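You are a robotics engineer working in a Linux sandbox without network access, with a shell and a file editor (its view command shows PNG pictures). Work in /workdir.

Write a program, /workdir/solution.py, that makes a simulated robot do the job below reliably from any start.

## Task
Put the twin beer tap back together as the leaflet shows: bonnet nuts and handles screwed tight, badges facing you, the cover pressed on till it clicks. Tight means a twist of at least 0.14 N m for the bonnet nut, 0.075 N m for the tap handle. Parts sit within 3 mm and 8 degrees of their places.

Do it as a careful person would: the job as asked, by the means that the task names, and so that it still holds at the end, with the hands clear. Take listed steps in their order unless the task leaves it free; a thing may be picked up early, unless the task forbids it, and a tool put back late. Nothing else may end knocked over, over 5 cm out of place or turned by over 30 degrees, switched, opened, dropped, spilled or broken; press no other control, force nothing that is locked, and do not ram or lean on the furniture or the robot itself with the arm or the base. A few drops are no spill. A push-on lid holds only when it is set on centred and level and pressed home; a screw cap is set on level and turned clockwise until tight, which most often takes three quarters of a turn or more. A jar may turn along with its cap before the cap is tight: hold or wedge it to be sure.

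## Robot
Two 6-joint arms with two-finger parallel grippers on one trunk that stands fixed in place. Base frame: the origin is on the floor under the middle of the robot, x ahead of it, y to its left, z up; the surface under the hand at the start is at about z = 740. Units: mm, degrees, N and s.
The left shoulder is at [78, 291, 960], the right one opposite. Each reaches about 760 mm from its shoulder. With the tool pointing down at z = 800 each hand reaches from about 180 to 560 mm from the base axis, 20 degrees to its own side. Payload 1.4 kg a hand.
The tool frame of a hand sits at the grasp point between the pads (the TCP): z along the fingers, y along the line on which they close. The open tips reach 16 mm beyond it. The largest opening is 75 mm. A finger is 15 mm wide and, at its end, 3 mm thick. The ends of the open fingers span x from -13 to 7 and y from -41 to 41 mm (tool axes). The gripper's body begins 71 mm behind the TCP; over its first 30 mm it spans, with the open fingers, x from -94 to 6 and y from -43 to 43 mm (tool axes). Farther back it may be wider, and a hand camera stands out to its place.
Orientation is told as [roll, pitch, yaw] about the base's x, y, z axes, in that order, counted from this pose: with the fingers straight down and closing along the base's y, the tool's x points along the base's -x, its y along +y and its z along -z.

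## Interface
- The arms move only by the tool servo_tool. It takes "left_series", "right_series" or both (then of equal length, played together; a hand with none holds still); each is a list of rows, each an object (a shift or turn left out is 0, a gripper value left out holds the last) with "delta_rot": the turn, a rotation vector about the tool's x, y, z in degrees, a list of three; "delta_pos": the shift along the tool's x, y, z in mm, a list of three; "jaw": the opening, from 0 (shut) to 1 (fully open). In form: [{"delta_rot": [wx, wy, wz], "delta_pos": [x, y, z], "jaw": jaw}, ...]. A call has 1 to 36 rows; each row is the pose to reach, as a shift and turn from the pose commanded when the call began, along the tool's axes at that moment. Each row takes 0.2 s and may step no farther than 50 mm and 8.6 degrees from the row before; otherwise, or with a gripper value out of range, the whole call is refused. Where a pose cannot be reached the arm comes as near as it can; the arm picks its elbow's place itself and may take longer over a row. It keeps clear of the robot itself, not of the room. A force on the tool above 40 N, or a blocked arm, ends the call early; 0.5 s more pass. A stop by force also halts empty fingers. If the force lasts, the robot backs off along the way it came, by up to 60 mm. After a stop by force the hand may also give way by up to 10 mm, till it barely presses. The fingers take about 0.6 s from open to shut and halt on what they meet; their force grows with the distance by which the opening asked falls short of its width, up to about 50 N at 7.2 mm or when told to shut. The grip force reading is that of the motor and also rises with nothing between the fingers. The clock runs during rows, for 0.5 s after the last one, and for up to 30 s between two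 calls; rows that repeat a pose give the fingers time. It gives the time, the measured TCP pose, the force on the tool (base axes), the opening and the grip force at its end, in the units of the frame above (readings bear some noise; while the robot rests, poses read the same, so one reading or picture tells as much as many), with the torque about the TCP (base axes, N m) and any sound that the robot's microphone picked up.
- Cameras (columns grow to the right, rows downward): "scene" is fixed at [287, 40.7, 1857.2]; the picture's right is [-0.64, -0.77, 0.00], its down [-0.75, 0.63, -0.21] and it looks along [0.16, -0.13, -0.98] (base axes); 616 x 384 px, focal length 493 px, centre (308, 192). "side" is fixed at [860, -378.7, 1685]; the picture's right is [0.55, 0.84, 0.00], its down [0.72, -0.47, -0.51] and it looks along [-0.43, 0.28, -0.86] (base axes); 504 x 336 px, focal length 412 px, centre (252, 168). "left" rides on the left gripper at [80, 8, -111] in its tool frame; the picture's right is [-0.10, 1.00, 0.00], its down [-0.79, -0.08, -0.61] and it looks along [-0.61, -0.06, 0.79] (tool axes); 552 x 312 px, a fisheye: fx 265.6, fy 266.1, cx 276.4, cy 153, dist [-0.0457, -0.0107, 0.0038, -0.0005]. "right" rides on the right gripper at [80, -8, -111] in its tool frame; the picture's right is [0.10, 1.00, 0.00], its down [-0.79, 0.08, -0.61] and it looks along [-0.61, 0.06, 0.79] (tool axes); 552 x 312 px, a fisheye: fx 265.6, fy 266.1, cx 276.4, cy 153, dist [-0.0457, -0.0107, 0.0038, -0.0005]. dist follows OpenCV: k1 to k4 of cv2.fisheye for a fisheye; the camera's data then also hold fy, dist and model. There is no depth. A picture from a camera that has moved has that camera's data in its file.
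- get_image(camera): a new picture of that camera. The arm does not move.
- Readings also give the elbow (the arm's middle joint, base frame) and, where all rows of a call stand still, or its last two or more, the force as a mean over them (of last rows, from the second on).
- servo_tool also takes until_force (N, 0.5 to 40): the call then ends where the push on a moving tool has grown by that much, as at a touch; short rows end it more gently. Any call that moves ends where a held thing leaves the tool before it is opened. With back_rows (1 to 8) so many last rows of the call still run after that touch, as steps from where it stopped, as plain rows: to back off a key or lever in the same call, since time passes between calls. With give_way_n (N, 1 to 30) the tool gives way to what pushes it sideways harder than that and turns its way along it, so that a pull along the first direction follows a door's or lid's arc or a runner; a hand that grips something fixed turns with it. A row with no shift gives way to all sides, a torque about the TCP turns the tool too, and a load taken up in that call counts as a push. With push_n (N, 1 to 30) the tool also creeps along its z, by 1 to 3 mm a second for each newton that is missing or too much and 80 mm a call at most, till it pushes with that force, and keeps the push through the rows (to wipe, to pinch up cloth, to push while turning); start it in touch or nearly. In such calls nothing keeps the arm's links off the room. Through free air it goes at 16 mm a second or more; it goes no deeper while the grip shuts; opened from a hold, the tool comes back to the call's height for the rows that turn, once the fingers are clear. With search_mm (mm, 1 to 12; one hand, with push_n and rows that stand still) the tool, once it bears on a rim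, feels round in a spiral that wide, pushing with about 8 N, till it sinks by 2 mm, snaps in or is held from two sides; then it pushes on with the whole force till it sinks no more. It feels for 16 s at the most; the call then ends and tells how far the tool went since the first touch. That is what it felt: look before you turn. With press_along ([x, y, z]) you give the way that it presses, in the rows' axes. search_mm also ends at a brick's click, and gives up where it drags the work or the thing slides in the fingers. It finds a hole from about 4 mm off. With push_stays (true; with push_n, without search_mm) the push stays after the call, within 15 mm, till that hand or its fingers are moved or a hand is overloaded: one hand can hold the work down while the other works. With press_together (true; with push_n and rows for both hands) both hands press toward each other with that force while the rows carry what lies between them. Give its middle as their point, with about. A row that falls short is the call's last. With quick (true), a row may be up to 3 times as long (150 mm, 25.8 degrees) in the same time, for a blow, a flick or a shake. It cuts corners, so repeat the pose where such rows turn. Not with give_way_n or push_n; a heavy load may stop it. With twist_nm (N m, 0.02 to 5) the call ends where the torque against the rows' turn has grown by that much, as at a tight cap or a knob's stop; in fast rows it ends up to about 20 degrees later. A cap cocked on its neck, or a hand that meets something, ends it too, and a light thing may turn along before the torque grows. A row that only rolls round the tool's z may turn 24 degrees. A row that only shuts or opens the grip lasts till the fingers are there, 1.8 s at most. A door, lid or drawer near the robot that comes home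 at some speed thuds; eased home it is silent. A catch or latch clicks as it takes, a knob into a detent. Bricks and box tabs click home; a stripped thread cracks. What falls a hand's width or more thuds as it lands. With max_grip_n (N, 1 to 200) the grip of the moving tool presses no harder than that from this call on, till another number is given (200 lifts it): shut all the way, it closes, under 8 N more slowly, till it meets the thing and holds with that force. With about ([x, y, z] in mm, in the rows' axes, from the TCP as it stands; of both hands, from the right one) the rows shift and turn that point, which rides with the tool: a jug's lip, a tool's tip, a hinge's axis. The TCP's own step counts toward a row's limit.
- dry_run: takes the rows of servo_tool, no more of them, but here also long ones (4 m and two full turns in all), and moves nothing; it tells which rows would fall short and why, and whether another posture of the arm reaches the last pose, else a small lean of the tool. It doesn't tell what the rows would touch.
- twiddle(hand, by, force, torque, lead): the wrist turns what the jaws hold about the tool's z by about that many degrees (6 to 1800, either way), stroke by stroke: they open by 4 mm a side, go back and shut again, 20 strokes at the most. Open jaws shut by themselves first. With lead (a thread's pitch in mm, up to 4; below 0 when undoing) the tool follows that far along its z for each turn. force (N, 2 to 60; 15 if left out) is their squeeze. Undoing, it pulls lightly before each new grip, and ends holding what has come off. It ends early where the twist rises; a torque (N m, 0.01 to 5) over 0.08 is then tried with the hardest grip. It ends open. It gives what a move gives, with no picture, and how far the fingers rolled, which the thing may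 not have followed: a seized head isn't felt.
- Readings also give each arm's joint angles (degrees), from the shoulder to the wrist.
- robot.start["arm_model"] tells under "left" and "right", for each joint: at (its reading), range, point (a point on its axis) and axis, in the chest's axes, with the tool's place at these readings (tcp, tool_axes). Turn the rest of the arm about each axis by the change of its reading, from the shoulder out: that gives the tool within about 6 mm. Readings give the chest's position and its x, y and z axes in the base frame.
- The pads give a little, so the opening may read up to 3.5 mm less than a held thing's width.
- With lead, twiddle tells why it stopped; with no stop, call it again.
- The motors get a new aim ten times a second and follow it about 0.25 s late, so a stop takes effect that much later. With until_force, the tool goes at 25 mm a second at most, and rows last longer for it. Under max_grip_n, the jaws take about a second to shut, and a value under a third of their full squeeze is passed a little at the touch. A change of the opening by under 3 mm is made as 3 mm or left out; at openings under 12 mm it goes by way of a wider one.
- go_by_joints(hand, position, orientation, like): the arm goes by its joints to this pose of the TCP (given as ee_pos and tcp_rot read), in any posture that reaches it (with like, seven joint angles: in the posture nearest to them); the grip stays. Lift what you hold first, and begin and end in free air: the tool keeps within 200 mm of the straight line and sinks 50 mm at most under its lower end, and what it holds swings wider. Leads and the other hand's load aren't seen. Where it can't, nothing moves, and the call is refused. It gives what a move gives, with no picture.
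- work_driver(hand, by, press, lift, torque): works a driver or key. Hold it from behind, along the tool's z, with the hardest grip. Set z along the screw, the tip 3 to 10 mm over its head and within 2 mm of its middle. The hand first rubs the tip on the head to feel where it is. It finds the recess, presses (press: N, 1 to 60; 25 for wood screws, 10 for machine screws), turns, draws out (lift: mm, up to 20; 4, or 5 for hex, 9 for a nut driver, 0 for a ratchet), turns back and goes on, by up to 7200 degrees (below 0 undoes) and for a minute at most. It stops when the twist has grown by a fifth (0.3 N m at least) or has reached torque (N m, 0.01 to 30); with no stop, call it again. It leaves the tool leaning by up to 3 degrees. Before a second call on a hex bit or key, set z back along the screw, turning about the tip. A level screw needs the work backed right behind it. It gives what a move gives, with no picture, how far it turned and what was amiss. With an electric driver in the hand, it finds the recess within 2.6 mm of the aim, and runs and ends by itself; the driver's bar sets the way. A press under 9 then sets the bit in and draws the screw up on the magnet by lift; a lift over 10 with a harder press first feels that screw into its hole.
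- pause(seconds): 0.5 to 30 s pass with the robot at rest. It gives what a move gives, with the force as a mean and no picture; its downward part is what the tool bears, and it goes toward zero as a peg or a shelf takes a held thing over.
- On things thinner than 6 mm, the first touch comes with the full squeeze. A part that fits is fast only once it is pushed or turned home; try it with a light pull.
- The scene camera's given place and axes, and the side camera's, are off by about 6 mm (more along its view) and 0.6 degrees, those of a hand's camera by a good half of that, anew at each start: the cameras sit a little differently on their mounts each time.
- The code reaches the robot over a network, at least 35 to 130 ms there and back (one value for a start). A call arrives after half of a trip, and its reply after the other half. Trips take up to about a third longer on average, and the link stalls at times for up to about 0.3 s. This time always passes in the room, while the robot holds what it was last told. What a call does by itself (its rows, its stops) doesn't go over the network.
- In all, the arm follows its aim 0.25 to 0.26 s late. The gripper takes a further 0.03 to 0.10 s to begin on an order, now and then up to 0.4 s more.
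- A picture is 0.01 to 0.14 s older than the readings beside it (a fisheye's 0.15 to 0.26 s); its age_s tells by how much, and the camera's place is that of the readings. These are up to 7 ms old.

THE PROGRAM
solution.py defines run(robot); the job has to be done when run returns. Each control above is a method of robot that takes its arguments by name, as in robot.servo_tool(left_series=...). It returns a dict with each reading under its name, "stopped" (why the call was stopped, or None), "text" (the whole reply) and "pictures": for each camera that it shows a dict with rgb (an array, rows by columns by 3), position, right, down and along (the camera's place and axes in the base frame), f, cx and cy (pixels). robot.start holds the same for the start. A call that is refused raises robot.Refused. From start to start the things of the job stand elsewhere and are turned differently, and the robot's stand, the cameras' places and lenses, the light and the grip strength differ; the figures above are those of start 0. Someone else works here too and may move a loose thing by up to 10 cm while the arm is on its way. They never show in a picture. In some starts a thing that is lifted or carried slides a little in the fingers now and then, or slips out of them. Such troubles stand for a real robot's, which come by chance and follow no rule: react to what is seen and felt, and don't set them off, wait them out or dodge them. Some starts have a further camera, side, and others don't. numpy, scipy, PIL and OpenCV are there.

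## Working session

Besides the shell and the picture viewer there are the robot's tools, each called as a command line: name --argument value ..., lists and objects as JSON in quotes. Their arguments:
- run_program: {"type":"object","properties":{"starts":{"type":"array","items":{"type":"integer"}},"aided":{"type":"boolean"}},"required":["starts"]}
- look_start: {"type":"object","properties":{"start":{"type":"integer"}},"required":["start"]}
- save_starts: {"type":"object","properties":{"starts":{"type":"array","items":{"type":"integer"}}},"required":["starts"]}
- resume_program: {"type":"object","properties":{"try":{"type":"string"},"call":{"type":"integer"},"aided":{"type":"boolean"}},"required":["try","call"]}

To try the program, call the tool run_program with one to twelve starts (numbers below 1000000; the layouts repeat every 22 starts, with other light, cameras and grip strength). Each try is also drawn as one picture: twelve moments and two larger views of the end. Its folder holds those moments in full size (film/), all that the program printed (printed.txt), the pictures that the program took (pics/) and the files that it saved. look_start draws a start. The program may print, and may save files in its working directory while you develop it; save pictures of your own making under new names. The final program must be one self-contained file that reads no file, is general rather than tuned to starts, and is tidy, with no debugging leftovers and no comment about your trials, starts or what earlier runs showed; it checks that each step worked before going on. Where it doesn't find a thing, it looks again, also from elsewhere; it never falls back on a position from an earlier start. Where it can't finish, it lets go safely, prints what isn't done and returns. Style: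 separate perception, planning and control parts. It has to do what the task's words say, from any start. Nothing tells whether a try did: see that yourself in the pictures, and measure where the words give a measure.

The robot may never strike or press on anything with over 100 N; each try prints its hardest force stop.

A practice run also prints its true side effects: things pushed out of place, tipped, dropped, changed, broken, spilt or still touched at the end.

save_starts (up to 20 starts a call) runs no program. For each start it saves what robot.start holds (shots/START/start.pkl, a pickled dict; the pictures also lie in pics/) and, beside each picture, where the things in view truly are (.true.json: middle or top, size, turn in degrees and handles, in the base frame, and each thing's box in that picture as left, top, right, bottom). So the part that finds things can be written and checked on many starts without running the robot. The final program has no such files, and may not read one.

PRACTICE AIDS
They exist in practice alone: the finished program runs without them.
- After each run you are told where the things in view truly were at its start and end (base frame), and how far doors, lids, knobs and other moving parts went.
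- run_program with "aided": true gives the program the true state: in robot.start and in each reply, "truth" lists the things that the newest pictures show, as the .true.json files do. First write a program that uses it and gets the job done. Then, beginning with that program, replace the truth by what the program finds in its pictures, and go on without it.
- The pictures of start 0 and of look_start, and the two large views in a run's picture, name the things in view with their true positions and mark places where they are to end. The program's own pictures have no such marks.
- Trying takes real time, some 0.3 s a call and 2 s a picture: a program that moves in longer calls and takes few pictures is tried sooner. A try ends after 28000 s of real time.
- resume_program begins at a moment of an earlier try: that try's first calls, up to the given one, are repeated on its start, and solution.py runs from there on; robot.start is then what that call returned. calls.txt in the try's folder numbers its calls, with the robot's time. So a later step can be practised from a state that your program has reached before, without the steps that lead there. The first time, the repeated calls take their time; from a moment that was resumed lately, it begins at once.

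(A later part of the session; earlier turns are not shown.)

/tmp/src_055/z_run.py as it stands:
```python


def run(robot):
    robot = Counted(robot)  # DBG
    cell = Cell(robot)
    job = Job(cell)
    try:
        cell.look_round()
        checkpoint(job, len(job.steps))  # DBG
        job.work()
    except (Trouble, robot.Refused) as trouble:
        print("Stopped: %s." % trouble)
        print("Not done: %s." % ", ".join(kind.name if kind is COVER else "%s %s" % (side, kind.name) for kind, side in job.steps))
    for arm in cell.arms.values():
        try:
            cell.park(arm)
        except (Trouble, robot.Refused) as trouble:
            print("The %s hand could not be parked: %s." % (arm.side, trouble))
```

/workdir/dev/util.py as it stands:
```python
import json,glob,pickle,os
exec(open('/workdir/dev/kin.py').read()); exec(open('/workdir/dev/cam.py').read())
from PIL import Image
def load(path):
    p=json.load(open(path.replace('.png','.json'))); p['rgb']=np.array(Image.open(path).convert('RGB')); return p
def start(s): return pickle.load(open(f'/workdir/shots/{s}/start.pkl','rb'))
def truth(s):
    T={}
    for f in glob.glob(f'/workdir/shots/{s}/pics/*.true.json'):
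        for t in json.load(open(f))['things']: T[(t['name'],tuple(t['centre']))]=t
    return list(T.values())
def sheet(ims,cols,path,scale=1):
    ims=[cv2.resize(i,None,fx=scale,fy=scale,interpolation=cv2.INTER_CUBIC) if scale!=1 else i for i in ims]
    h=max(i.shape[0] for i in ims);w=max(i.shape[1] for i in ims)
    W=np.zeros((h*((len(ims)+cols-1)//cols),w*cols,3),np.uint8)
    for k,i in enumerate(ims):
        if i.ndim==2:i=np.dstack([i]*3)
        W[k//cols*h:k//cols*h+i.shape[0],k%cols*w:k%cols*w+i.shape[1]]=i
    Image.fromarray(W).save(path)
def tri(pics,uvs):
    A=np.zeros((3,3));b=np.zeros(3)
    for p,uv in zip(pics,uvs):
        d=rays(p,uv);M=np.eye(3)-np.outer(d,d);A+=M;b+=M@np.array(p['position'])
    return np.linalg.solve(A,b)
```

```bash
cd /workdir; cat src/q_cell.py
```

```text
# ----------------------------------------------------------------------------
# Control: both arms in their surroundings, and looking round
# ----------------------------------------------------------------------------

class Cell:
    """The two arms and what is known of the things round them."""

    def __init__(self, robot):
        self.robot, self.survey = robot, Survey()
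        self.arms = {side: Arm(robot, side, self.survey) for side in SIDES}
        self.fixed_cameras = [name for name in robot.start.get("pictures", ["scene"]) if name not in SIDES]
        self.racked = {(kind, side): Part(kind, Pose(), 0.0, guided=True) for side in SIDES for kind in (LEVER, BADGE)}
        self.parts = list(self.racked.values())
        self.usable, self.pictures, self.awkward, self.setbacks = [], [], [], []

    def clutter(self, without=None):
        """The solids of the parts that are not on the tap."""
        return [solid for part in self.parts if part is not without and part.match > 0.55 for solid in part.solids()]

    def other(self, arm):
        return self.arms[opposite(arm.side)]

    def room(self, arm):
        return Room(self.survey.solids() + self.clutter(), self.other(arm).body())

    def room_to_plan(self, without=None):
        return Room(self.survey.solids() + self.clutter(without), setbacks=self.setbacks)

    def mishaps_at(self, part):
        return sum(norm(part.middle - place) < 20 for place in self.awkward)

    def park(self, arm):
        if joint_way(arm.joints, PARKED[arm.side]) > 40:
            arm.travel(PARKED[arm.side], self.room(arm))

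    def picture(self, camera):
        """A new picture in which the robot's own parts are marked as hiding what lies behind them."""
        if camera in SIDES:
            picture = self.arms[camera].picture()
        else:
            picture = Picture(camera, self.robot.get_image(camera=camera)["pictures"][camera])
            self.survey.place(picture)
        picture.cover_solids(Solids(stand(0)))
        for side in SIDES:
            if side != camera:
                picture.cover_balls(self.arms[side].body())
        return picture

    def view(self, target, wish, arms=None, blockers=(), earlier=()):
        """A list with one picture of a point, or with none. The nearer hand takes it, unless the other sees much better."""
        blockers, options = Solids(stand(2) + list(blockers)), []
        for rank, arm in enumerate(sorted(arms or self.usable, key=lambda arm: norm(target - shoulder(arm.side)))):
            room = Room(self.survey.solids() + self.clutter(), parked_balls(opposite(arm.side)))
            options += [(cost + 2 * rank, joints, arm)
                        for cost, joints in viewpoints(self.survey, arm.side, room, target, wish, blockers, earlier)]
        for _, joints, arm in sorted(options, key=first):
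            with suppress(Trouble):
                self.park(self.other(arm))
                arm.travel(joints, self.room(arm))
                return [self.picture(arm.side)]
        return []

    def find_tap(self):
        survey = self.survey
        for arm in self.arms.values():
            self.park(arm)
        self.pictures = [self.picture(camera) for camera in self.fixed_cameras + list(SIDES)]
        fixed = self.pictures[:-2]
        if not (survey.find_tap(fixed[:1]) or survey.find_tap(self.pictures)):
            raise Trouble("the tap is not in sight")
        for picture in fixed:
            survey.align([picture])
            survey.improve(picture)
        survey.find_others(self.pictures)
        self.stock_boards()

    def stock_boards(self):
        """Puts the levers and badges where their boards are now."""
        for (kind, side), part in self.racked.items():
            if side + " board" in self.survey.known:
                part.pose, part.match = self.survey.pose(side + " board") @ racked(kind, side), 1.0

    def calibrate(self, arm):
        """Learns how this arm's readings err, by looking at its fingers and at the tap from several places."""
        survey, tap = self.survey, self.survey.pose("tap")
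        shots = []
        for opening in (24, 75):
            arm.grip(opening)
            shots.append((arm.picture(), arm.width))
        survey.mounts[arm.side], fit = find_mount(shots, survey.mounts[arm.side])
        dbg("mount", arm.side, survey.mounts[arm.side].p, fit)  # DBG
        body, board = tap((-40, 0, 60)), tap((-90, 270 * sign_of(arm.side), 0))
        pictures = []
        for target, *wish in ((board, 0, 10, 330), (body, 0, 20, 330), (body, 30, 30, 300), (body, -30, 35, 280),
                              (body, 0, 45, 260), (body, 0, 10, 260), (board, 0, 35, 250)):
            pictures += self.view(target, wish, [arm])
        if len(pictures) >= 3 and survey.align(pictures[:4]) > 0.5:
            self.usable.append(arm)
            for picture in pictures:
                survey.improve(picture)
            self.pictures += pictures
        self.park(arm)

    def look_round(self):
        """Finds the tap, calibrates the arms that can reach it, and then finds the boards exactly."""
        survey = self.survey
        self.find_tap()
        for arm in self.arms.values():
            if norm((survey.pose("tap")((NECK_X, 0, 0)) - shoulder(arm.side))[:2]) < 740:
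                self.calibrate(arm)
        if not self.usable:
            raise Trouble("neither hand's camera could be matched with the tap")
        blind = [side for side in SIDES if self.arms[side] not in self.usable]
        self.pictures = [picture for picture in self.pictures if picture.name not in blind]
        for picture in self.pictures:
            survey.place(picture)
        survey.find_others([picture for k, picture in enumerate(self.pictures) if k % 2 or picture.name not in SIDES])
        for picture in self.pictures:
            survey.improve(picture, survey.known)
        for picture in self.pictures:
            survey.place(picture)
        self.stock_boards()
        self.take_stock(self.pictures, LOOSE_KINDS)
        self.pictures = []

    def sights(self, pictures):
        hulls = [hull for part in self.parts if part.guided and part.match > 0 for hull in part.hulls()]
        return [Sight(picture, self.survey, hulls) for picture in pictures]

    def take_stock(self, pictures, kinds):
        """Adds the likely places of parts of these kinds to the list. One that overlaps another kind's is trusted less."""
        for found in find_parts(self.sights(pictures), self.survey, kinds):
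            overlapping = [part for part in self.parts if overlap(part, found)]
            known = [part for part in overlapping if part.kind is found.kind]
            found.match -= 0.12 * any(part.match > found.match - 0.1 for part in overlapping if part not in known)
            if all(0 < part.match < found.match for part in known):
                self.parts = [part for part in self.parts if part not in known] + [found]
        dbg("stock", [(p.kind.name[:4], *p.middle.astype(int).tolist(), round(float(p.match), 2)) for p in self.parts if p.match > .55])  # DBG

    def close_views(self, part):
        """Pictures of a part from two sides."""
        others = [other for other in self.parts if other.match > 0.7 and not overlap(other, part)]
        blockers, pictures = self.survey.solids() + [solid for other in others for solid in other.solids()], []
        for turn in (-20, 25):
            pictures += self.view(part.middle, (turn, 20, 220), blockers=blockers, earlier=pictures)
        for picture in pictures:
            picture.fits = self.survey.improve(picture, self.survey.known, self.clutter())
        return pictures

    def inspect(self, guess, least=0.62):
        """Looks closely at a guess; gives the part as it truly lies, or None, and the pictures."""
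        pictures = self.close_views(guess)
        guess.match = 0.0
        if not pictures:
            return None, pictures
        sights = self.sights(pictures)
        part = measure_part(guess.kind, guess.middle, sights, self.survey)
        dbg("inspect", part.kind.name, part.middle, part.tilt, part.match)  # DBG
        if part.match < least:
            return None, pictures
        for k, other in enumerate(self.parts):
            near = norm(other.middle - part.middle) < 70 + other.kind.height / 2
            if near and other.kind in LOOSE_KINDS and other.match > 0.45:
                self.parts[k] = other = measure_part(other.kind, other.middle, sights, self.survey)
                if overlap(other, part) and other.kind is not part.kind and other.match > part.match + 0.03:
                    return None, pictures
        self.parts = [other for other in self.parts if other is not guess and not overlap(other, part)] + [part]
        return part, pictures

    def look_at(self, places):
        """New pictures from the fixed cameras, and from the hands' cameras turned on these places."""
        pictures = []
        for place in places:
            pair = []
            for turn in (-25, 25):
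                pair += self.view(place, (turn, 10, 300), blockers=self.survey.solids(), earlier=pair)
            pictures += pair
        for arm in self.arms.values():
            self.park(arm)
        pictures += [self.picture(camera) for camera in self.fixed_cameras]
        for picture in pictures:
            self.survey.improve(picture, self.survey.known, self.clutter())
        return pictures

    def find_racked(self, kind, side):
        """The lever or the badge on the board of this side, with close pictures of it."""
        survey, part, board = self.survey, self.racked[kind, side], side + " board"
        if part not in self.parts:
            raise Hopeless("the %s has fallen" % kind.name)
        for aside in (0, 250, 400):
            if aside:
                survey.find_board(side, self.look_at([survey.pose("tap")((-90, aside * sign_of(side), 0))]))
                self.stock_boards()
            pictures = self.close_views(part) if board in survey.known else []
            if any(picture.fits.get(board, 0) >= 0.4 for picture in pictures):
                self.stock_boards()
                return part, pictures
        raise Hopeless("the %s board could not be found" % side)

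    def find(self, kind, side, wanted, lost_at=None):
        """A part for the seat on this side, of which `wanted` are still loose, with close pictures of it."""
        if kind not in LOOSE_KINDS:
            return self.find_racked(kind, side)
        tap = self.survey.pose("tap")
        rounds = [[] if lost_at is None else [lost_at * [1, 1, 0] + TABLE * UP],
                  [tap((-170, y, 0)) for y in (250, 0, -250)], [tap((60, y, 0)) for y in (300, 70, -70, -300)],
                  [tap((x, y, 0)) for x in (-280, -40) for y in (450, 150, -150, -450)]]
        for least in (0.62, 0.55):
            self.parts = [part for part in self.parts if part.match > 0 or part.guided]
            for places in rounds:
                if places:
                    self.take_stock(self.look_at(places), [kind])
                for _ in range(5):
                    guesses = sorted((part for part in self.parts if part.kind is kind and part.match > 0.4),
                                     key=lambda part: -part.match)
                    guesses = [guess for guess in guesses[:wanted] if guess.match > guesses[0].match - 0.25]
                    if guesses:
                        part, pictures = self.inspect(min(guesses, key=lambda guess: (
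                            self.mishaps_at(guess), -tap.inv(guess.middle)[1] * sign_of(side))), least)
                        if part:
                            return part, pictures
        raise Hopeless("no %s could be found" % kind.name)
```

```bash
cd /workdir; cat src/e_parts.py
```

```text
# ----------------------------------------------------------------------------
# Perception: the loose parts
# ----------------------------------------------------------------------------

class Part:
    """A part, where it is, and how well it matched the pictures there. A guided one can only be lifted straight up."""

    def __init__(self, kind, pose, match=1.0, guided=False):
        self.kind, self.pose, self.match, self.guided, self.still = kind, pose, match, guided, True

    @property
    def middle(self):
        return self.pose((0, 0, self.kind.height / 2))

    @property
    def tilt(self):
        return angle(self.pose.axis, UP)

    def flipped(self):
        return Part(self.kind, self.pose @ Pose((0, 0, self.kind.height), rx(180)), self.match)

    @property
    def surface(self):
        return self.middle + self.kind.points @ self.pose.R.T

    def propped(self, solids):
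        """Whether it rests on something on both sides of its middle."""
        gaps = np.minimum(self.surface[:, 2] - TABLE, solids.distance(self.surface))
        offsets = (self.surface[gaps < max(gaps.min(), 0) + 2] - self.middle) @ unit(self.pose.axis * [1, 1, 0])
        return offsets.min() < 0 < offsets.max()

    def solids(self):
        return self.kind.shape.at(self.pose)

    def hulls(self):
        return [self.pose(hull) for hull in self.kind.shape.hulls]


class Sight:
    """A picture as evidence for parts: +1 where it has their colour, -1 where not, 0 where it cannot tell."""

    def __init__(self, picture, survey, hulls):
        self.picture, self.maps = picture, {}
        self.plain, self.off_necks, self.off_plate = picture.free.copy(), picture.free.copy(), np.ones_like(picture.free)
        plate, *tap = map(survey.pose("tap"), survey.shapes["tap"].hulls)
        for hull in tap + list(hulls) + [survey.leaflet]:
            picture.cover(hull, 1, self.plain)
        picture.cover(plate, 1, self.off_plate)
        for side in SIDES:
            picture.cover((survey.pose("tap") @ seat_of(FRICTION_RING, side))(FRICTION_RING.shape.hulls[0]), 3, self.off_necks)

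    def evidence(self, colour):
        """The evidence, and beside it its weight."""
        if colour not in self.maps:
            likeness = self.picture.colour(colour)
            weight = self.plain * self.off_plate if colour == "grey" else self.plain
            if colour == "red":
                weight = np.maximum(weight, (likeness > 0.5) * self.off_necks)
            self.maps = {colour: np.dstack([(2 * likeness - 1) * weight, weight]).astype(np.float32)}
        return self.maps[colour]

    def worth(self, point, colour):
        """How much the picture can tell of a part at this point."""
        weight = look_up(self.evidence(colour), self.picture.pixels(point + 12 * circle(8)))[:, 1].mean()
        return weight * self.picture.clarity(point)


def frames_along(axes):
    across = unit(np.cross(np.where(np.abs(axes[:, 2:]) < 0.99, UP, EY), axes))
    return np.stack([across, np.cross(axes, across), axes], -1)


def match_poses(kind, sights, middles, axes):
    """How much more, from -1 to 1, the pictures show a part's colour within each pose's outline than round it."""
    frames = frames_along(axes).transpose(0, 2, 1).astype(np.float32)
    points, normals = middles[:, None].astype(np.float32) + kind.points @ frames, kind.normals @ frames
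    sums = np.zeros((2, len(middles), 2))
    for sight in sights:
        picture, evidence = sight.picture, sight.evidence(kind.colour)
        view = unit(picture.camera.p - middles)
        facing = np.einsum("nmi,ni->nm", normals, view.astype(np.float32))
        skyward = 2 * facing * normals[..., 2] > view[:, 2:] + 0.1
        shares = np.maximum(facing, 0) * kind.areas * np.where(kind.looks == MIRROR, np.where(skyward, 1, -0.5), kind.looks)
        shares /= np.maximum(shares, 0).sum(1, keepdims=True) + 1e-6
        seen = look_up(evidence, picture.pixels(points))
        sideways = unit(np.cross(axes, view) + 1e-6)
        ways = circle(12)[:, :2] @ np.stack([sideways, np.cross(view, sideways)], 1)
        along = np.einsum("nki,ni->nk", ways, axes)[..., None]
        ends = np.where(np.abs(along) < 1e-3, 0, np.sign(along)) * axes[:, None] * kind.height / 2
        rim = unit(ways - along * axes[:, None]) * kind.radius + ways * (2 + 1.5 / picture.scale_at(middles[0]))
        halo = look_up(evidence, picture.pixels(middles[:, None] + ends + rim))
        worth = picture.clarity(middles[0])
        sums[0] += worth * np.einsum("nm,nmi->ni", np.maximum(shares, 0), seen)
        sums[1] += worth * (np.einsum("nm,nmi->ni", np.maximum(-shares, 0), seen) + halo.mean(1))
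    inside, outside = sums[..., 0] / (sums[..., 1] + 0.07)
    return (inside - outside) / 2


def colour_share(part, pictures):
    """How much of the outside of a part has its colour, as far as the pictures have a free view of that place."""
    kind, coloured, seen = part.kind, 0.0, 1e-6
    for picture in pictures:
        uv = picture.pixels(part.surface)
        facing = np.maximum(kind.normals @ part.pose.R.T @ unit(picture.camera.p - part.middle), 0)
        weights = facing * kind.areas * (kind.looks == OWN) * look_up(picture.free, uv)
        coloured, seen = coloured + weights @ look_up(picture.colour(kind.colour), uv), seen + weights.sum()
    return coloured / seen


def rest_poses(kind, survey, tries):
    """The middles and axes of a part set down as in each (x, y, tilt, bearing)."""
    tilt, bearing = np.radians(tries[:, 2:4]).T
    axes = np.stack([np.sin(tilt) * np.cos(bearing), np.sin(tilt) * np.sin(bearing), np.cos(tilt)], 1)
    outline = np.concatenate([circle(8) * kind.radius_at(z) + UP * (z - kind.height / 2)
                              for z in np.linspace(0, kind.height, 2 + int(kind.height // 25))])
    points = tries[:, None, :3] * [1, 1, 0] + outline @ frames_along(axes).transpose(0, 2, 1)
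    return np.column_stack([tries[:, :2], (survey.ground(points) - points[..., 2]).max(1)]), axes


def resting_tilts(kind):
    """The tilts at which a part lies still by itself, and the range in which it may lean on something."""
    if kind is HANDLE:
        return [87.0], (70, 104)
    if kind is COVER:
        return [0.0], (8, 35)
    return [0.0, 90.0], (10, 75 if kind.height < 20 else 110)


def guess_poses(kind, sights, survey, near, spread, count=500):
    """For each way of resting, the part near a point that best matches the pictures; the best one first."""
    sights = sorted(sights, key=lambda sight: -sight.worth(near, kind.colour))[:4]
    random, found = np.random.default_rng(0), []
    still, leaning_range = resting_tilts(kind)
    for low, high in [(tilt, tilt) for tilt in still] + [leaning_range]:
        size = count if high else count // 3
        tries = np.column_stack([near[:2] + random.normal(0, spread, (size, 2)), random.uniform(low, high, size),
                                 random.uniform(0, 360, size)])
        for scale in (1.0, 0.5, 0.25, None):
            middles, axes = rest_poses(kind, survey, tries)
            scores = match_poses(kind, sights, middles, axes)
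            order = np.argsort(-scores)
            if scale is None or scores[order[0]] < 0.2:
                break
            best = tries[order[:10]]
            turned = best + [0, 0, 0, 180]
            steps = random.normal(0, scale, (size // 30 * 10, 4)) * [0.4 * spread, 0.4 * spread, 10, 15]
            tries = np.concatenate([best, turned, best.repeat(size // 30, 0) + steps])
            tries[:, 2] = np.clip(tries[:, 2], low, high)
        frame = frames_along(axes[order[:1]])[0]
        pose = Pose(middles[order[0]] - frame[:, 2] * kind.height / 2, frame)
        found.append(Part(kind, pose, scores[order[0]] - (0.05 if low < high else 0.0)))
    return sorted(found, key=lambda part: -part.match)


def colour_spots(sights, survey, kind, limit):
    """Points where the pictures agree on a patch of a part's colour, no wider than the part, with mat or wood round it."""
    xs, ys = np.arange(110.0, 900, 4), np.arange(-780.0, 780, 4)
    points = np.array(grid(xs, ys, 0)).reshape(len(xs), len(ys), 3)
    points[..., 2] = survey.ground(points) + (28 if kind is NUT else 8)
    total = backing = weights = 0
    for sight in sights:
        picture = sight.picture
        uv, worth = picture.pixels(points), np.minimum(picture.clarity(points), 1.0)
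        seen = look_up(sight.evidence(kind.colour), uv)
        total, weights = total + worth * seen[..., 0], weights + worth * seen[..., 1]
        backing = backing + worth * seen[..., 1] * look_up(picture.colour("mat") + picture.colour("wood"), uv)
    agreed = cv2.morphologyEx(np.float32(total / (weights + 0.15)), cv2.MORPH_CLOSE, np.ones((3, 3)))
    agreed = cv2.GaussianBlur(agreed, (0, 0), 1.0)
    wider = cv2.getStructuringElement(cv2.MORPH_ELLIPSE, (2 * round(kind.radius / 4) + 5,) * 2)
    on_table_top = cv2.blur(backing, (21, 21)) > 0.3 * cv2.blur(weights, (21, 21))
    on_table_top &= Solids(survey.solids() + stand(0)).distance(points.reshape(-1, 3)).reshape(agreed.shape) > 0
    on_table_top &= np.hypot(points[..., 0] - shoulder("left")[0], np.abs(points[..., 1]) - shoulder("left")[1]) < 780
    scores = np.where(on_table_top & (agreed > 0), agreed - cv2.morphologyEx(agreed, cv2.MORPH_OPEN, wider), 0)
    spots = []
    while len(spots) < limit and scores.max() > 0.1:
        i, j = np.unravel_index(np.argmax(scores), scores.shape)
        spots.append(points[i, j])
        scores[max(i - 5, 0):i + 6, max(j - 5, 0):j + 6] = 0
    return spots


def overlap(a, b):
    """Whether two guesses claim the same place."""
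    return min(Solids(a.solids()).distance([b.middle])[0], Solids(b.solids()).distance([a.middle])[0]) < 4


def find_parts(sights, survey, kinds, limit=14):
    """Likely places of parts of these kinds, the best first; of two that match alike, the larger."""
    guesses = [guess_poses(kind, sights, survey, spot, kind.spread, 300)[0]
               for kind in kinds for spot in colour_spots(sights, survey, kind, limit)]
    return sorted((guess for guess in guesses if guess.match > 0.3),
                  key=lambda part: -part.match - 0.001 * (part.kind.height + part.kind.radius))


def fit_part(part, sights, survey):
    """The part moved so that its edges lie on those in the pictures, with a match that also counts the edges."""
    kind, pictures, blockers = part.kind, [sight.picture for sight in sights], Solids(survey.solids())
    middle, lift = Pose(part.middle, part.pose.R), Pose((0, 0, -kind.height / 2))
    still = min(abs(part.tilt - tilt) for tilt in resting_tilts(kind)[0] + [180]) < 0.1

    def pose_at(x):
        return middle.shifted(x[:3]) @ Pose(R=rotation([x[3], x[4], 0])) @ lift

    def poses_of(x):
        return [(picture.camera @ Pose(R=rotation([*x[5 + 2 * k:7 + 2 * k], 0]))).inv @ pose_at(x)
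                for k, picture in enumerate(pictures)]

    def outlines_of(x, poses):
        found = []
        for picture, seen in zip(pictures, poses):
            points, tangents = kind.shape.edges(seen, np.zeros(3))
            keep = ~blockers.hide(pose_at(x)(points), picture.camera.p, 1.0)
            found.append(Outline(picture, points[keep], tangents[keep], seen))
        return found

    turns = [12, 12] if not still else [1, 1] if abs(part.pose.axis[2]) > 0.9 else [1.5, 12]
    prior = information_of([4, 4, 0.4 if still else 3], turns, [0.3, 0.3] * len(pictures))
    problem = poses_of, outlines_of, np.zeros(len(prior))
    x, _, support = fit_edges(*problem, prior, (2.5, 2, 1.4, 1, 0.8), search_edges(*problem, np.linalg.inv(prior), 0.2))
    fitted = Part(kind, pose_at(x))
    colour = match_poses(kind, sights, fitted.middle[None], fitted.pose.axis[None])[0]
    oddness = (0.0 if still else 0.03 if fitted.propped(blockers) else 0.09) + 0.04 * (fitted.tilt > 105)
    fitted.match, fitted.still = (colour + share_of(support)) / 2 - oddness, still
    fitted.detail = (round(float(colour), 2), round(share_of(support), 2))  # DBG
    return fitted


def measure_part(kind, near, sights, survey):
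    """The part of this kind near a point that fits close pictures best."""
    guesses = guess_poses(kind, sights, survey, near, kind.spread)
    if kind is NUT:
        guesses += [guess.flipped() for guess in guesses if guess.tilt > 45 or guess.tilt < 1]
    fits = [fit_part(guess, sights, survey) for guess in guesses if guess.match > 0.2]
    dbg("measure", kind.name, [(round(f.tilt), round(heading(f.pose.axis)), *f.detail) for f in fits])  # DBG
    return max(fits, key=lambda part: part.match, default=guesses[0])
```

```bash
cd /workdir; cat src/t_job.py src/z_run.py; grep -n "stock\|inspect\|STEP\|TROUBLE\|CHECKPOINT" runs/068_start39/log.txt | cut -c1-260 | head -50
```

```text
# ----------------------------------------------------------------------------
# The job
# ----------------------------------------------------------------------------

STEPS = [(COVER, "left")] + [(kind, side) for kind in (SEAT_RING, LEVER, FRICTION_RING, NUT, HANDLE, BADGE) for side in SIDES]


class Job:
    """Works through the leaflet's steps."""

    SEATED_FIT = {COVER: 0.52, SEAT_RING: 0.54, LEVER: 0.44, FRICTION_RING: 0.56, NUT: 0.44, HANDLE: 0.56, BADGE: 0.56}
    RING_HIDDEN = 0.3  # Less red than this shows at the friction ring's place once the nut is over it.

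    def __init__(self, cell):
        self.cell, self.survey = cell, cell.survey
        self.steps, self.carry, self.lost_at, self.askew = list(STEPS), None, None, None

    def routes(self, part, side):
        return Routes(self.survey, [arm.side for arm in self.cell.usable], self.cell.room_to_plan(part), part, side)

    def follow(self, part, pictures, route, side, fussy):
        """Moves a part along its route."""
        cell = self.cell
        dbg("Route", part.kind.name[:4], route.purpose, route.cost, (route.pick.side, round(angle(route.pick.tool.axis, -UP)), round(angle(route.place.tool.axis, -UP))), self.survey.pose("tap").inv(part.middle).round(), round(part.tilt))  # DBG
        self.carry = carry = Carry(cell, part, route, fussy)
        if route.purpose == "drag":
            cell.parts.append(Part(part.kind, carry.drag(pictures), 0.7))
            return
        carry.take(pictures)
        carry.bring()
        if route.purpose == "rest":
            carry.set_down()
            carry.release()
            cell.parts.append(Part(part.kind, carry.pose))
            return
        try:
            carry.insert()
        except Trouble:
            if carry.holding:
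                raise
        carry.release()

    def make_room(self, points, wanted=None):
        """Moves a loose part that lies close to these points on to a free spot; tells whether there was one to move."""
        gaps = [(Solids(part.solids()).distance(points).min(), part) for part in self.cell.parts
                if part is not wanted and part.kind in LOOSE_KINDS and part.match > 0.55]
        for gap, guess in sorted(gaps, key=first):
            part, pictures = self.cell.inspect(guess) if gap < 22 else (None, [])
            route = self.routes(part, "left").aside() if part else Route()
            if route.cost < np.inf:
                self.follow(part, pictures, route, None, False)
                return True
        return False

    def move_part(self, kind, side, may_rest, fussy):
        """Moves a part on to its seat, or else prepares for that by one move; tells whether it is on its seat."""
        cell, wanted = self.cell, sum(other is kind for other, _ in self.steps)
        self.carry = None
        try:
            part, pictures = (self.askew, []) if self.askew else cell.find(kind, side, wanted, self.lost_at)
        except Hopeless:
            if self.lost_at is not None and self.make_room(self.lost_at + 15 * circle(6)):
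                return False
            raise
        self.lost_at = self.askew = None
        route = self.routes(part, side).best(may_rest)
        if (route.cost == np.inf or route.purpose == "drag" or cell.mishaps_at(part)) and self.make_room(part.surface, part):
            return False
        if route.cost == np.inf:
            dbg("Route", kind.name[:4], "inf", self.survey.pose("tap").inv(part.middle).round(), round(part.tilt))  # DBG
            cell.awkward.append(part.middle)
            raise Trouble("no hand can take the %s from where it lies" % kind.name)
        self.follow(part, pictures, route, side, fussy)
        return route.purpose == "fit"

    def sits_askew(self, kind, side, fussy):
        pose, seat = self.survey.pose("part"), self.survey.pose("tap") @ seat_of(kind, side)
        most_tilt = 15 if kind is LEVER else 4.5 if kind is BADGE and fussy else 9
        return pose.p[2] - seat.p[2] > TOO_HIGH[kind] or angle(pose.axis, UP) > most_tilt

    def check_seat(self, kind, side, fussy):
        """Makes sure that the part which was let go sits on its seat, or on the start of its thread."""
        cell, survey, least = self.cell, self.survey, self.SEATED_FIT[kind]
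        fit = self.carry.look() if self.carry else 0.0
        if fit < least + 0.08 or kind in (NUT, BADGE) or self.sits_askew(kind, side, fussy):
            proper = (survey.pose("tap") @ seat_of(kind, side)).shifted(THREAD_LENGTH * UP * (kind in (NUT, HANDLE)))
            guesses = [(proper, [0.6, 0.6, 2, 3, 3, 3])]
            if norm((survey.pose("part").p - proper.p) * [1, 1, 0.4]) < 30:
                guesses.append((survey.pose("part"), [2, 2, 3, 6, 6, 6]))
            cell.parts.append(expected := Part(kind, guesses[-1][0]))
            try:
                pictures = cell.close_views(expected)
            finally:
                cell.parts.remove(expected)
            fit = survey.refind(guesses, pictures, cell.clutter()) if pictures else fit
            pictures and (snap(pictures[-1], survey, {"part": fit}, kind), rep(self.carry or expected, cell, proper))  # DBG
            if kind is NUT and pictures:
                ring = Part(FRICTION_RING, survey.pose("tap") @ seat_of(FRICTION_RING, side))
                dbg("RED", colour_share(ring, pictures))  # DBG
                least = 0.0 if colour_share(ring, pictures) < self.RING_HIDDEN else np.inf
        if fit < least:
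            raise Astray("the %s is not on its place" % kind.name)
        if fit >= self.SEATED_FIT[kind] and self.sits_askew(kind, side, fussy):
            self.askew = Part(kind, survey.pose("part"), guided=True)
            cell.parts.append(self.askew)
            raise Astray("the %s sits askew" % kind.name)

    def let_go(self, side):
        """After a mishap: sets down what is still held, frees the hands, and notes where to look for the part.

        Tells whether the part may have stayed on its seat.
        """
        carry, cell, on_seat = self.carry, self.cell, False
        if carry:
            cell.setbacks.append((carry.arm.side, (carry.place if carry.taken else carry.pick).tool))
            if not carry.taken:
                cell.awkward.append(carry.part.middle)
                carry.part.match = 0.5 if carry.kind in LOOSE_KINDS else 1.0
            with suppress(Trouble):
                carry.give_up(side)
            on_seat, self.lost_at = carry.at_seat, carry.pose.p
        self.carry = None
        self.survey.hand_over(None)
        for arm in cell.arms.values():
            arm.back_off()
        return on_seat

    def fasten(self, kind, side):
        if kind is COVER:
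            Fastening(self.cell, kind, side).press()
        elif kind in (NUT, HANDLE):
            Fastening(self.cell, kind, side).screw()

    def fit(self, kind, side):
        """Does one step of the leaflet, trying again after mishaps."""
        moves, mishaps, on_seat = 0, 0, False
        while moves + mishaps < 24:
            try:
                on_seat = on_seat or self.move_part(kind, side, moves <= mishaps // 3, mishaps < 4)
                if not on_seat:
                    moves += 1
                    continue
                self.check_seat(kind, side, mishaps < 2)
                self.carry = self.lost_at = None
                self.fasten(kind, side)
                self.survey.mount(kind, side)
                self.cell.setbacks.clear()
                return
            except Trouble as trouble:
                dbg("TROUBLE", kind.name, side, trouble)  # DBG
                mishaps += 1
                on_seat = (self.let_go(side) or on_seat) and not isinstance(trouble, Astray)
                if isinstance(trouble, Astray) and self.lost_at is None:
                    self.lost_at = self.survey.pose("part").p
                if isinstance(trouble, Hopeless):
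                    raise
        raise Trouble("the %s could not be brought to its place" % kind.name)

    def work(self):
        while self.steps:
            dbg("STEP", self.steps[0][0].name, self.steps[0][1])  # DBG
            self.fit(*self.steps[0])
            del self.steps[0]
            checkpoint(self, len(self.steps))  # DBG


def run(robot):
    robot = Counted(robot)  # DBG
    job = Job(Cell(robot))
    try:
        job.cell.look_round()
        checkpoint(job, len(job.steps))  # DBG
        job.work()
    except Exception as trouble:  # Whatever went wrong, the hands must let go and get clear.
        dbg("TROUBLE FATAL", __import__("traceback").format_exc())  # DBG
        print("Stopped: %s." % trouble)
        print("Not done: %s." % ", ".join(kind.name if kind is COVER else "%s %s" % (side, kind.name) for kind, side in job.steps))
        with suppress(Exception):
            job.let_go(job.steps[0][1])
    for arm in job.cell.arms.values():
        try:
            job.cell.park(arm)
        except Trouble as trouble:
            print("The %s hand could not be parked: %s." % (arm.side, trouble))
74:stock [('ball', 489, 295, 788, 1.0), ('badg', 516, 224, 783, 1.0), ('ball', 535, -317, 788, 1.0), ('badg', 532, -242, 783, 1.0), ('hand', 627, 202, 750, 0.9), ('seat', 465, -20, 745, 0.97), ('fric', 435, -69, 744, 0.91), ('fric', 546, -161, 744, 0.9), ('bon
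75:CHECKPOINT 13 call 46 real 85 cpu 18 rss 452
76:STEP cover left
82:inspect cover [368.11, -46.1, 746.93] 0.19 0.79
148:CHECKPOINT 12 call 84 real 135 cpu 25 rss 452
149:STEP seat ring left
155:inspect seat ring [465.24, -23.11, 745.89] 0.35 0.88
212:CHECKPOINT 11 call 113 real 177 cpu 30 rss 452
213:STEP seat ring right
219:inspect seat ring [165.81, -285.45, 750.02] 71.8 0.28
226:inspect seat ring [493.98, -259.82, 759.43] 53.96 0.65
235:inspect seat ring [641.1, 233.65, 752.34] 38.84 0.75
257:TROUBLE seat ring right the left hand met something
267:stock [('ball', 489, 295, 788, 1.0), ('badg', 516, 224, 783, 1.0), ('ball', 535, -317, 788, 1.0), ('badg', 532, -242, 783, 1.0), ('fric', 435, -68, 744, 0.88), ('fric', 546, -161, 744, 0.9), ('bonn', 504, -428, 767, 0.85), ('bonn', 369, 173, 756, 0.82), ('
273:inspect seat ring [614.55, 237.61, 752.65] 51.11 0.7
295:TROUBLE seat ring right the fingers missed the seat ring
304:stock [('ball', 489, 295, 788, 1.0), ('badg', 516, 224, 783, 1.0), ('ball', 535, -317, 788, 1.0), ('badg', 532, -242, 783, 1.0), ('fric', 435, -68, 744, 0.88), ('fric', 546, -161, 744, 0.9), ('bonn', 504, -428, 767, 0.85), ('bonn', 369, 173, 756, 0.82), ('
310:inspect seat ring [588.44, 243.18, 752.68] 51.68 0.81
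333:TROUBLE seat ring right the fingers missed the seat ring
342:stock [('ball', 489, 295, 788, 1.0), ('badg', 516, 224, 783, 1.0), ('ball', 535, -317, 788, 1.0), ('badg', 532, -242, 783, 1.0), ('fric', 435, -68, 744, 0.88), ('fric', 546, -161, 744, 0.9), ('bonn', 504, -428, 767, 0.85), ('bonn', 369, 173, 756, 0.82), ('
348:inspect seat ring [570.99, 242.86, 752.03] 58.62 0.76
370:TROUBLE seat ring right the fingers missed the seat ring
379:stock [('ball', 489, 295, 788, 1.0), ('badg', 516, 224, 783, 1.0), ('ball', 535, -317, 788, 1.0), ('badg', 532, -242, 783, 1.0), ('fric', 435, -68, 744, 0.88), ('fric', 546, -161, 744, 0.9), ('bonn', 504, -428, 767, 0.85), ('bonn', 369, 173, 756, 0.82), ('
385:inspect seat ring [633.34, 227.69, 752.16] 38.28 0.75
407:TROUBLE seat ring right the fingers missed the seat ring
416:stock [('ball', 489, 295, 788, 1.0), ('badg', 516, 224, 783, 1.0), ('ball', 535, -317, 788, 1.0), ('badg', 532, -242, 783, 1.0), ('fric', 435, -68, 744, 0.88), ('fric', 546, -161, 744, 0.9), ('bonn', 504, -428, 767, 0.85), ('bonn', 369, 173, 756, 0.82), ('
422:inspect seat ring [616.49, 214.36, 751.34] 50.5 0.74
444:TROUBLE seat ring right the fingers missed the seat ring
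453:stock [('ball', 489, 295, 788, 1.0), ('badg', 516, 224, 783, 1.0), ('ball', 535, -317, 788, 1.0), ('badg', 532, -242, 783, 1.0), ('fric', 435, -68, 744, 0.88), ('fric', 546, -161, 744, 0.9), ('bonn', 504, -428, 767, 0.85), ('bonn', 369, 173, 756, 0.82), ('
460:inspect seat ring [666.32, 204.01, 749.12] 67.58 0.48
467:inspect seat ring [136.66, -39.19, 748.9] 90.0 0.04
473:inspect seat ring [531.1, -116.73, 754.39] 89.32 0.48
481:inspect seat ring [635.52, 30.81, 752.96] 47.41 0.35
487:inspect seat ring [163.01, 499.15, 749.94] 64.66 0.26
500:stock [('ball', 489, 295, 788, 1.0), ('badg', 516, 224, 783, 1.0), ('ball', 535, -317, 788, 1.0), ('badg', 532, -242, 783, 1.0), ('fric', 435, -68, 744, 0.88), ('fric', 546, -161, 744, 0.9), ('bonn', 504, -428, 767, 0.85), ('bonn', 369, 173, 756, 0.82), ('
506:inspect seat ring [617.76, 198.31, 748.9] 90.0 0.0
513:inspect seat ring [156.9, 20.73, 755.71] 45.34 0.41
520:inspect seat ring [607.92, 95.83, 751.43] 0.13 0.37
527:inspect seat ring [472.09, -321.82, 758.86] 47.57 0.23
534:inspect seat ring [608.02, 93.88, 754.25] 54.26 0.6
555:stock [('ball', 489, 295, 788, 1.0), ('badg', 516, 224, 783, 1.0), ('ball', 535, -317, 788, 1.0), ('badg', 532, -242, 783, 1.0), ('fric', 435, -68, 744, 0.88), ('fric', 546, -161, 744, 0.9), ('bonn', 504, -428, 767, 0.85), ('bonn', 369, 173, 756, 0.82), ('
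561:inspect seat ring [609.26, -115.04, 754.1] 58.52 0.51
567:inspect seat ring [609.85, -26.53, 754.52] 90.34 0.3
607:stock [('ball', 489, 295, 788, 1.0), ('badg', 516, 224, 783, 1.0), ('ball', 535, -317, 788, 1.0), ('badg', 532, -242, 783, 1.0), ('fric', 435, -68, 744, 0.88), ('fric', 546, -161, 744, 0.9), ('bonn', 504, -428, 767, 0.85), ('bonn', 369, 173, 756, 0.82), ('
614:inspect seat ring [159.05, 109.46, 748.92] 90.0 0.42
622:inspect seat ring [159.46, 82.57, 748.92] 90.01 0.46
628:inspect seat ring [493.78, -259.76, 759.41] 53.98 0.7
637:inspect seat ring [157.41, 28.36, 745.94] 0.1 0.49
645:inspect seat ring [158.73, 77.03, 752.38] 57.97 0.52
654:stock [('ball', 489, 295, 788, 1.0), ('badg', 516, 224, 783, 1.0), ('ball', 535, -317, 788, 1.0), ('badg', 532, -242, 783, 1.0), ('fric', 435, -68, 744, 0.88), ('fric', 546, -161, 744, 0.9), ('bonn', 504, -428, 767, 0.85), ('bonn', 369, 173, 756, 0.82), ('
```

```bash
cd /workdir; cat dev/lib.py dev/t26.py dev/dbg.py; ls runs/068_start39 runs/068_start39/pics | head -40
```

```text
import os
os.environ['OMP_NUM_THREADS']='1';os.environ['OPENBLAS_NUM_THREADS']='1'
import json,glob,pickle,time,sys
from PIL import Image
VERB=[1]
def dbg(*a):
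    if VERB[0]:print(*a)
for _f in sorted(glob.glob('/workdir/src/[a-y]_*.py')): exec(compile(open(_f).read(),_f,'exec'))
np.set_printoptions(suppress=True,linewidth=200,precision=2)
_u=open('/workdir/dev/util.py').read();exec(_u[_u.index('def load'):_u.index('def tri')])
def zoom(pic,uv=None,box=None,k=3,col=(255,0,255),gamma=1):
    im=pic.rgb if gamma==1 else (255*(pic.rgb/255)**gamma).astype(np.uint8)
    x0,y0,x1,y1=[int(v) for v in box] if box is not None else (0,0,im.shape[1],im.shape[0])
    M=np.array([[k,0,-x0*k+(k-1)/2],[0,k,-y0*k+(k-1)/2]],float)
    im=cv2.warpAffine(im,M,(int((x1-x0)*k),int((y1-y0)*k)),flags=cv2.INTER_CUBIC)
    if uv is not None:
        for U,c in (uv if isinstance(uv,list) else [(uv,col)]):
            for a in U@M[:,:2].T+M[:,2]:
                if abs(a).max()<1e4: cv2.circle(im,tuple(np.round(a).astype(int)),1 if k>=3 else 0,c,-1)
    return im
def label(im,t): cv2.putText(im,str(t),(3,13),0,.45,(255,255,0),1,cv2.LINE_AA);return im

def reading(o,s):
    r=o[s+'_tcp_rot'];return Pose(o[s+'_ee_pos'],rz(r[2])@ry(r[1])@rx(r[0])@TOOL_DOWN)
def runpics(folder,s):
    d=start(s);gm={k:reading(d,k).inv@Picture(k,d['pictures'][k]).given for k in SIDES};out=[]
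    for f in sorted(glob.glob(folder+'/pics/*.png')):
        n=f[:-4].split('_')[-1];p=Picture(n,load(f));p.no=int(os.path.basename(f).split('_')[0])
        if n in SIDES: p.joints=inverse(p.given@gm[n].inv,n)
        out.append(p)
    return out,gm
def blank(p,w=75):
    for h in finger_hulls(w): p.cover(p.tool(h),3)
    p.cover(p.tool(grid(np.linspace(-94, 8, 5), np.linspace(-60, 60, 9), -62)), 3)
exec(open('/workdir/dev/dbg.py').read().replace('def dbg(','def dbg_('))
def data(pat): return pickle.load(open(sorted(glob.glob('/workdir/runs/%s/d.pkl'%pat))[-1],'rb'))
SETS={13:'020',14:'020',15:'021',0:'021',1:'021',6:'021',18:'021',4:'021'}
def dataset(s):
    D=data('%s_start%d'%(SETS[s],s));S=unpack_survey(D['survey'])
    B=[t for t in D['truth'] if t['name']=='parts board'];a=[];b=[]
    for t in B:
        n=min(('left board','right board'),key=lambda n:norm(S.pose(n).p[:2]-t['centre'][:2]));a.append(S.pose(n).p);b.append(np.r_[t['centre'][:2],TABLE])
    a,b=np.array(a),np.array(b);dy=heading(a[1]-a[0])-heading(b[1]-b[0]) if len(a)>1 else 0
    G=Pose(a.mean(0),rz(dy))@Pose(-b.mean(0))
    for t in D['truth']+[t for t,_,_ in D['parts']]:t['c']=G(t['centre'])
    return D,S
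NAMES={'manifold cover':COVER,'seat ring':SEAT_RING,'friction ring':FRICTION_RING,'bonnet nut':NUT,'tap handle':HANDLE}
def racks(S):return [h for s in SIDES for k in(LEVER,BADGE) for h in Part(k,S.pose(s+' board')@racked(k,s)).hulls()]
def leaf(S,s):
    import ast
    l=[l for l in open(glob.glob('/workdir/runs/%s_start%d/log.txt'%(SETS[s],s))[0]) if l.startswith('leaflet')][-1]
    S.leaflet=on_table(*ast.literal_eval(l[8:l.index(']')+1]))(LEAFLET)
def snaps(run):
    out=[]
    with open((glob.glob('/workdir/runs/%s/snaps.pkl'%run) or sorted(glob.glob('/workdir/runs/%s*/snaps.pkl'%run)))[-1],'rb') as f:
        while True:
            try: out.append(pickle.load(f))
            except EOFError: return out
class _R:
    def __init__(s,n): s.start=start(n); s.Refused=Exception
    def get_image(s,camera): return s.start
def job_at(path):
    import re
    return restore(_R(int(re.search(r'start(\d+)',path).group(1))%22),path)
def replay(J,run,numbers):
    """the run's own pictures, placed by the job's survey"""
    C=J.cell;S=C.survey;d=C.robot.start;gm={k:reading(d,k).inv@Picture(k,d['pictures'][k]).given for k in SIDES};out=[]
    for f in sorted(glob.glob('/workdir/runs/%s/pics/*.png'%run),key=lambda x:int(os.path.basename(x).split('_')[0])):
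        no=int(os.path.basename(f).split('_')[0]);n=f[:-4].split('_')[-1]
        if no in numbers:
            p=Picture(n,load(f));p.no=no
            if n in SIDES: p.joints=inverse(p.given@gm[n].inv,n);p.width=20;S.moved(n,p.joints)
            S.place(p)
            if n in SIDES: blank(p,20)
            p.cover_solids(Solids(stand(0)));S.improve(p,S.known,C.clutter());out.append(p)
    return out
from lib import *
import re
# stock benchmark: t26.py [kinds] [layouts]
VERB[0]=0
RUNS={1:'060',2:'050',3:'051',4:'063',5:'060',6:'052',7:'060',8:'063',9:'050',10:'052',11:'063',12:'056',13:'050',14:'050',16:'060',18:'063',19:'063',20:'060',21:'063'}
def truth_of(s):
    T={}
    for f in glob.glob('/workdir/shots/%d/pics/*.true.json'%(s%22)):
        for t in json.load(open(f))['things']: T[(t['name'],*t['centre'])]=t
    return list(T.values())
def to_believed(S,T):
    a=[];b=[]
    for t in [t for t in T if t['name']=='parts board']:
        ns=[n for n in ('left board','right board') if n in S.known]
        n=min(ns,key=lambda n:norm(S.pose(n).p[:2]-t['centre'][:2]))
        if norm(S.pose(n).p[:2]-t['centre'][:2])<30: a.append(S.pose(n).p);b.append(np.r_[t['centre'][:2],TABLE])
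    a,b=np.array(a),np.array(b);dy=heading(a[1]-a[0])-heading(b[1]-b[0]) if len(a)>1 else 0
    return Pose(a.mean(0),rz(dy))@Pose(-b.mean(0))
def first_pictures(J,run):
    C=J.cell;S=C.survey;d=C.robot.start;gm={k:reading(d,k).inv@Picture(k,d['pictures'][k]).given for k in SIDES};out=[]
    last=int(re.search(r'CHECKPOINT 13 call (\d+)',open('/workdir/runs/%s/log.txt'%run).read()).group(1))
    F=[(int(os.path.basename(f).split('_')[0]),f[:-4].split('_')[-1],f) for f in glob.glob('/workdir/runs/%s/pics/*.png'%run)]
    F=sorted(x for x in F if 2<x[0]<=last);seen={n:0 for n in SIDES}
    for no,n,f in F:
        if n in SIDES:
            seen[n]+=1
            if seen[n] in(2,3) or C.arms[n] not in C.usable: continue
        p=Picture(n,load(f));p.no=no
        if n in SIDES: p.joints=inverse(p.given@gm[n].inv,n);p.width=75
        S.place(p)
        if n in SIDES: blank(p,75)
        p.cover_solids(Solids(stand(0)))
        for side in SIDES:
            if side!=n:
                a=C.arms[side];a.joints=inverse(Pose((240,290*sign_of(side),1010),TOOL_DOWN),side);p.cover_balls(a.body())
        out.append(p)
    return out
if __name__=='__main__':
    K=[k for k in LOOSE_KINDS if k.name[0] in sys.argv[1]] if len(sys.argv)>1 else LOOSE_KINDS
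    for s in map(int,sys.argv[2].split(',')) if len(sys.argv)>2 else RUNS:
        run='%s_start%d'%(RUNS[s],s);J=job_at(run+'/cp_13.pkl');C=J.cell;S=C.survey;T=truth_of(s);G=to_believed(S,T)
        if S.leaflet is None: S.leaflet=(S.pose('tap')@Pose(120*EX))(LEAFLET)
        P=first_pictures(J,run);C.parts=list(C.racked.values());t0=time.time();C.take_stock(P,K);line='%2d %4.1fs'%(s,time.time()-t0)
        for k in K:
            L=sorted([p for p in C.parts if p.kind is k],key=lambda p:-p.match);tr=[G(t['centre']) for t in T if NAMES.get(t['name']) is k]
            ok=[any(norm(p.middle-t)<14 for t in tr) for p in L];n=max([i for i,o in enumerate(ok) if o]+[0])
            miss=[t.round().tolist() for t in tr if not any(norm(p.middle-t)<14 for p in L)]
            line+=' | %s '%k.name[0]+' '.join(('*' if o else '')+'%d'%(100*p.match) for p,o in list(zip(L,ok))[:n+2])+(' MISS %s'%miss if miss else '')
        print(line,flush=True)


# ---- development only ----
import pickle, time, os
_LOG = []
def dbg(*a):
    if not _LOG: _LOG.append(open('log.txt', 'a'))
    print(*[np.round(v, 2).tolist() if isinstance(v, np.ndarray) else round(v, 2) if isinstance(v, float) else v for v in a], file=_LOG[0], flush=True)
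TRACE = []
def words(reply):
    return ' / '.join(l for l in reply['text'].split('\n') if l.strip() and not l.startswith(('left_', 'right_', 'time', 'chest', 'left joints allow', 'right joints allow')))
def trace(arm, aims, opening, options):
    TRACE.append((arm.side, aims[-1].p, aims[-1].R, arm.joints, arm.reply[arm.side + '_joint angles'], arm.force, arm.torque, len(aims)))
    dbg('  send', arm.side[0], len(aims), 'to', arm.pose.p.round(1), 'err', (arm.reading.p - aims[-1].p).round(1), turn_of(arm.reading.R @ aims[-1].R.T).round(1), 'F', arm.force, 'T', arm.torque, 'w', arm.width, arm.reply[arm.side + '_finger_force'], options or '', words(arm.reply))
def pack(p):
    return dict(name=p.name, png=cv2.imencode('.png', p.rgb)[1], data=p.data, camera=(p.camera.p, p.camera.R), joints=p.joints, free=np.packbits(p.free > .5), tool=p.tool and (p.tool.p, p.tool.R), width=getattr(p, 'width', None))
def unpack(d):
    p = Picture(d['name'], dict(d['data'], rgb=cv2.imdecode(d['png'], 1))); p.camera = Pose(*d['camera']); p.joints = d['joints']
    p.free = np.unpackbits(d['free'])[:p.free.size].reshape(p.free.shape).astype(np.float32); p.tool = d['tool'] and Pose(*d['tool']); p.width = d['width']; return p
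def pack_survey(S):
    return dict(x=S.x.copy(), covariance=S.covariance.copy(), mounts={s: (m.p, m.R) for s, m in S.mounts.items()}, known=list(S.known), furniture=S.furniture, leaflet=S.leaflet, bare=S.bare, joints=dict(S.joints))
def unpack_survey(d, S=None):
    S = S or Survey(); n = min(len(d['x']), len(S.x)); S.x[:n] = d['x'][:n]; S.covariance[:n, :n] = d['covariance'][:n, :n]; S.mounts = {s: Pose(*m) for s, m in d['mounts'].items()}
    S.known, S.furniture = [n for n in d['known'] if 'lever' not in n], d['furniture']; S.joints.update(d['joints']); S.leaflet = d.get('leaflet'); S.bare = d.get('bare', np.array(grid(np.arange(270., 560, 15), np.arange(-560., 560, 15), TABLE))); return S
SNAP = [0]; LAST = [{}]
def snap(picture, S, fits, kind):
    seen = picture.camera.inv @ S.pose('part'); pickle.dump(dict(no=SNAP[0] + 1, kind=kind.name, held=S.holder, seen=(seen.p, seen.R), pic=pack(picture), size=S.state('part size')[0]), open('snaps.pkl', 'ab'))
    k = 3; uv = picture.pixels(S.pose('part')((0, 0, 10))); x0, y0 = int(uv[0]) - 55, int(uv[1]) - 60
    M = np.array([[k, 0, -x0 * k + 1], [0, k, -y0 * k + 1]], float)
    im = cv2.warpAffine((255 * (picture.rgb / 255) ** .75).astype(np.uint8), M, (330, 360), flags=cv2.INTER_CUBIC)
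    for n, c in [('tap', (0, 255, 255)), ('part', (255, 0, 255))] + [(n, (255, 255, 0)) for n in S.known if 'lever' in n]:
        pts = S.pose(n)(S.shapes[n].edges(S.pose(n), picture.camera.p)[0])
        for a in picture.pixels(pts) @ M[:, :2].T + M[:, 2]:
            if abs(a).max() < 1e4: cv2.circle(im, tuple(np.round(a).astype(int)), 1 if n == 'part' else 0, c, -1)
    im = np.ascontiguousarray(im[::-1, ::-1]); SNAP[0] += 1
    cv2.putText(im, '%d %s' % (SNAP[0], {n[:1]: round(v, 2) for n, v in fits.items()}), (3, 13), 0, .4, (255, 255, 0), 1, cv2.LINE_AA)
    cv2.imwrite('s_%03d.png' % SNAP[0], im[..., ::-1]); LAST[0] = fits
class Counted:
    def __init__(s, robot, n=0): s._r, s.n, s.start, s.Refused = robot, n, robot.start, robot.Refused
    def __getattr__(s, name):
        def call(**k):
            s.n += 1; r = getattr(s._r, name)(**k)
            if r.get('truth'): s.truth = r['truth']
            return r
        return call
def all_kinds(): return {k.name: k for k in LOOSE_KINDS + (LEVER, BADGE)}
def checkpoint(J, name):
    C = J.cell; S = C.survey
    d = dict(n=C.robot.n, survey=pack_survey(S), parts=[(p.kind.name, p.pose.p, p.pose.R, p.match) for p in C.parts], usable=[a.side for a in C.usable], fixed=C.fixed_cameras,
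             steps=[(k.name, s) for k, s in J.steps], arms={s: (a.aim.p, a.aim.R, a.lag) for s, a in C.arms.items()})
    pickle.dump(d, open('cp_%s.pkl' % name, 'wb')); dbg('CHECKPOINT', name, 'call', d['n'], 'real %.0f cpu %.0f rss %d' % (time.time() - T0, time.process_time(), __import__('resource').getrusage(0).ru_maxrss / 1024))
T0 = time.time()
def restore(robot, path):
    d = pickle.load(open('/workdir/runs/' + path, 'rb')); C = Cell(Counted(robot, d['n'])); S = C.survey; K = all_kinds(); J = Job(C)
    C.parts = [Part(K[n], Pose(p, R), m) for n, p, R, m in d['parts'] if K[n] in LOOSE_KINDS] + [part for (k, s), part in C.racked.items() if (k.name, s) in d['steps']]; C.usable = [C.arms[s] for s in d['usable']]; C.fixed_cameras = d['fixed']
    J.steps = [(K[n], s) for n, s in d['steps']]
    for step in STEPS:
        if step not in J.steps: S.mount(*step)
    unpack_survey(d['survey'], S); C.stock_boards()
    for s, (p, R, lag) in d['arms'].items(): C.arms[s].aim, C.arms[s].lag = Pose(p, R), lag
    return J
TRUE_NAMES = {'cover': 'manifold cover', 'handle': 'tap handle'}
def true_of(C, kind, near):
    T = [t for t in getattr(C.robot, 'truth', []) if TRUE_NAMES.get(kind.name, kind.name) in t['name']]
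    return min(T, key=lambda t: norm(np.array(t['centre']) - near), default={'centre': None})
def rep(K, cell=None, seat=None):
    if isinstance(K, Part): K = __import__('types').SimpleNamespace(cell=cell, kind=K.kind, seat=seat, arm=cell.usable[0])
    C = K.cell; S = C.survey; P = S.pose('part'); mid = P((0, 0, K.kind.height / 2)); t = true_of(C, K.kind, mid); off = S.pose('tap').R.T @ (P.p - K.seat.p)
    dbg('T', SNAP[0], K.kind.name[:6], 'H' if S.holder else '-', 'fit %.2f' % LAST[0].get('part', 0), 'off', off.round(1), 'tilt', round(angle(P.axis, UP)), 'F', K.arm.force.round(0).astype(int),
        *(('true', round(t['foot_top_z'][0] - K.seat.p[2], 1), 't%d' % t['tilt'], 'e-t', (mid - t['centre']).round(0).astype(int)) if t['centre'] else ()),
        *[('lev', t['tilt']) for t in [true_of(C, LEVER, K.seat.p)] if t.get('tilt', 0) > 2 and K.kind is not LEVER])
runs/068_start39:
calls.txt
cp_11.pkl
cp_12.pkl
cp_13.pkl
film
film.png
log.txt
pics
printed.txt
s_001.png
s_002.png
s_003.png
s_004.png
s_005.png
s_006.png
s_007.png
s_008.png
s_009.png
s_010.png
s_011.png
s_012.png
s_013.png
s_014.png
s_015.png
s_016.png
s_017.png
s_018.png
s_019.png
s_020.png
s_021.png
s_022.png
s_023.png
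s_024.png
s_025.png
s_026.png
s_027.png
s_028.png
s_029.png
s_030.png
```

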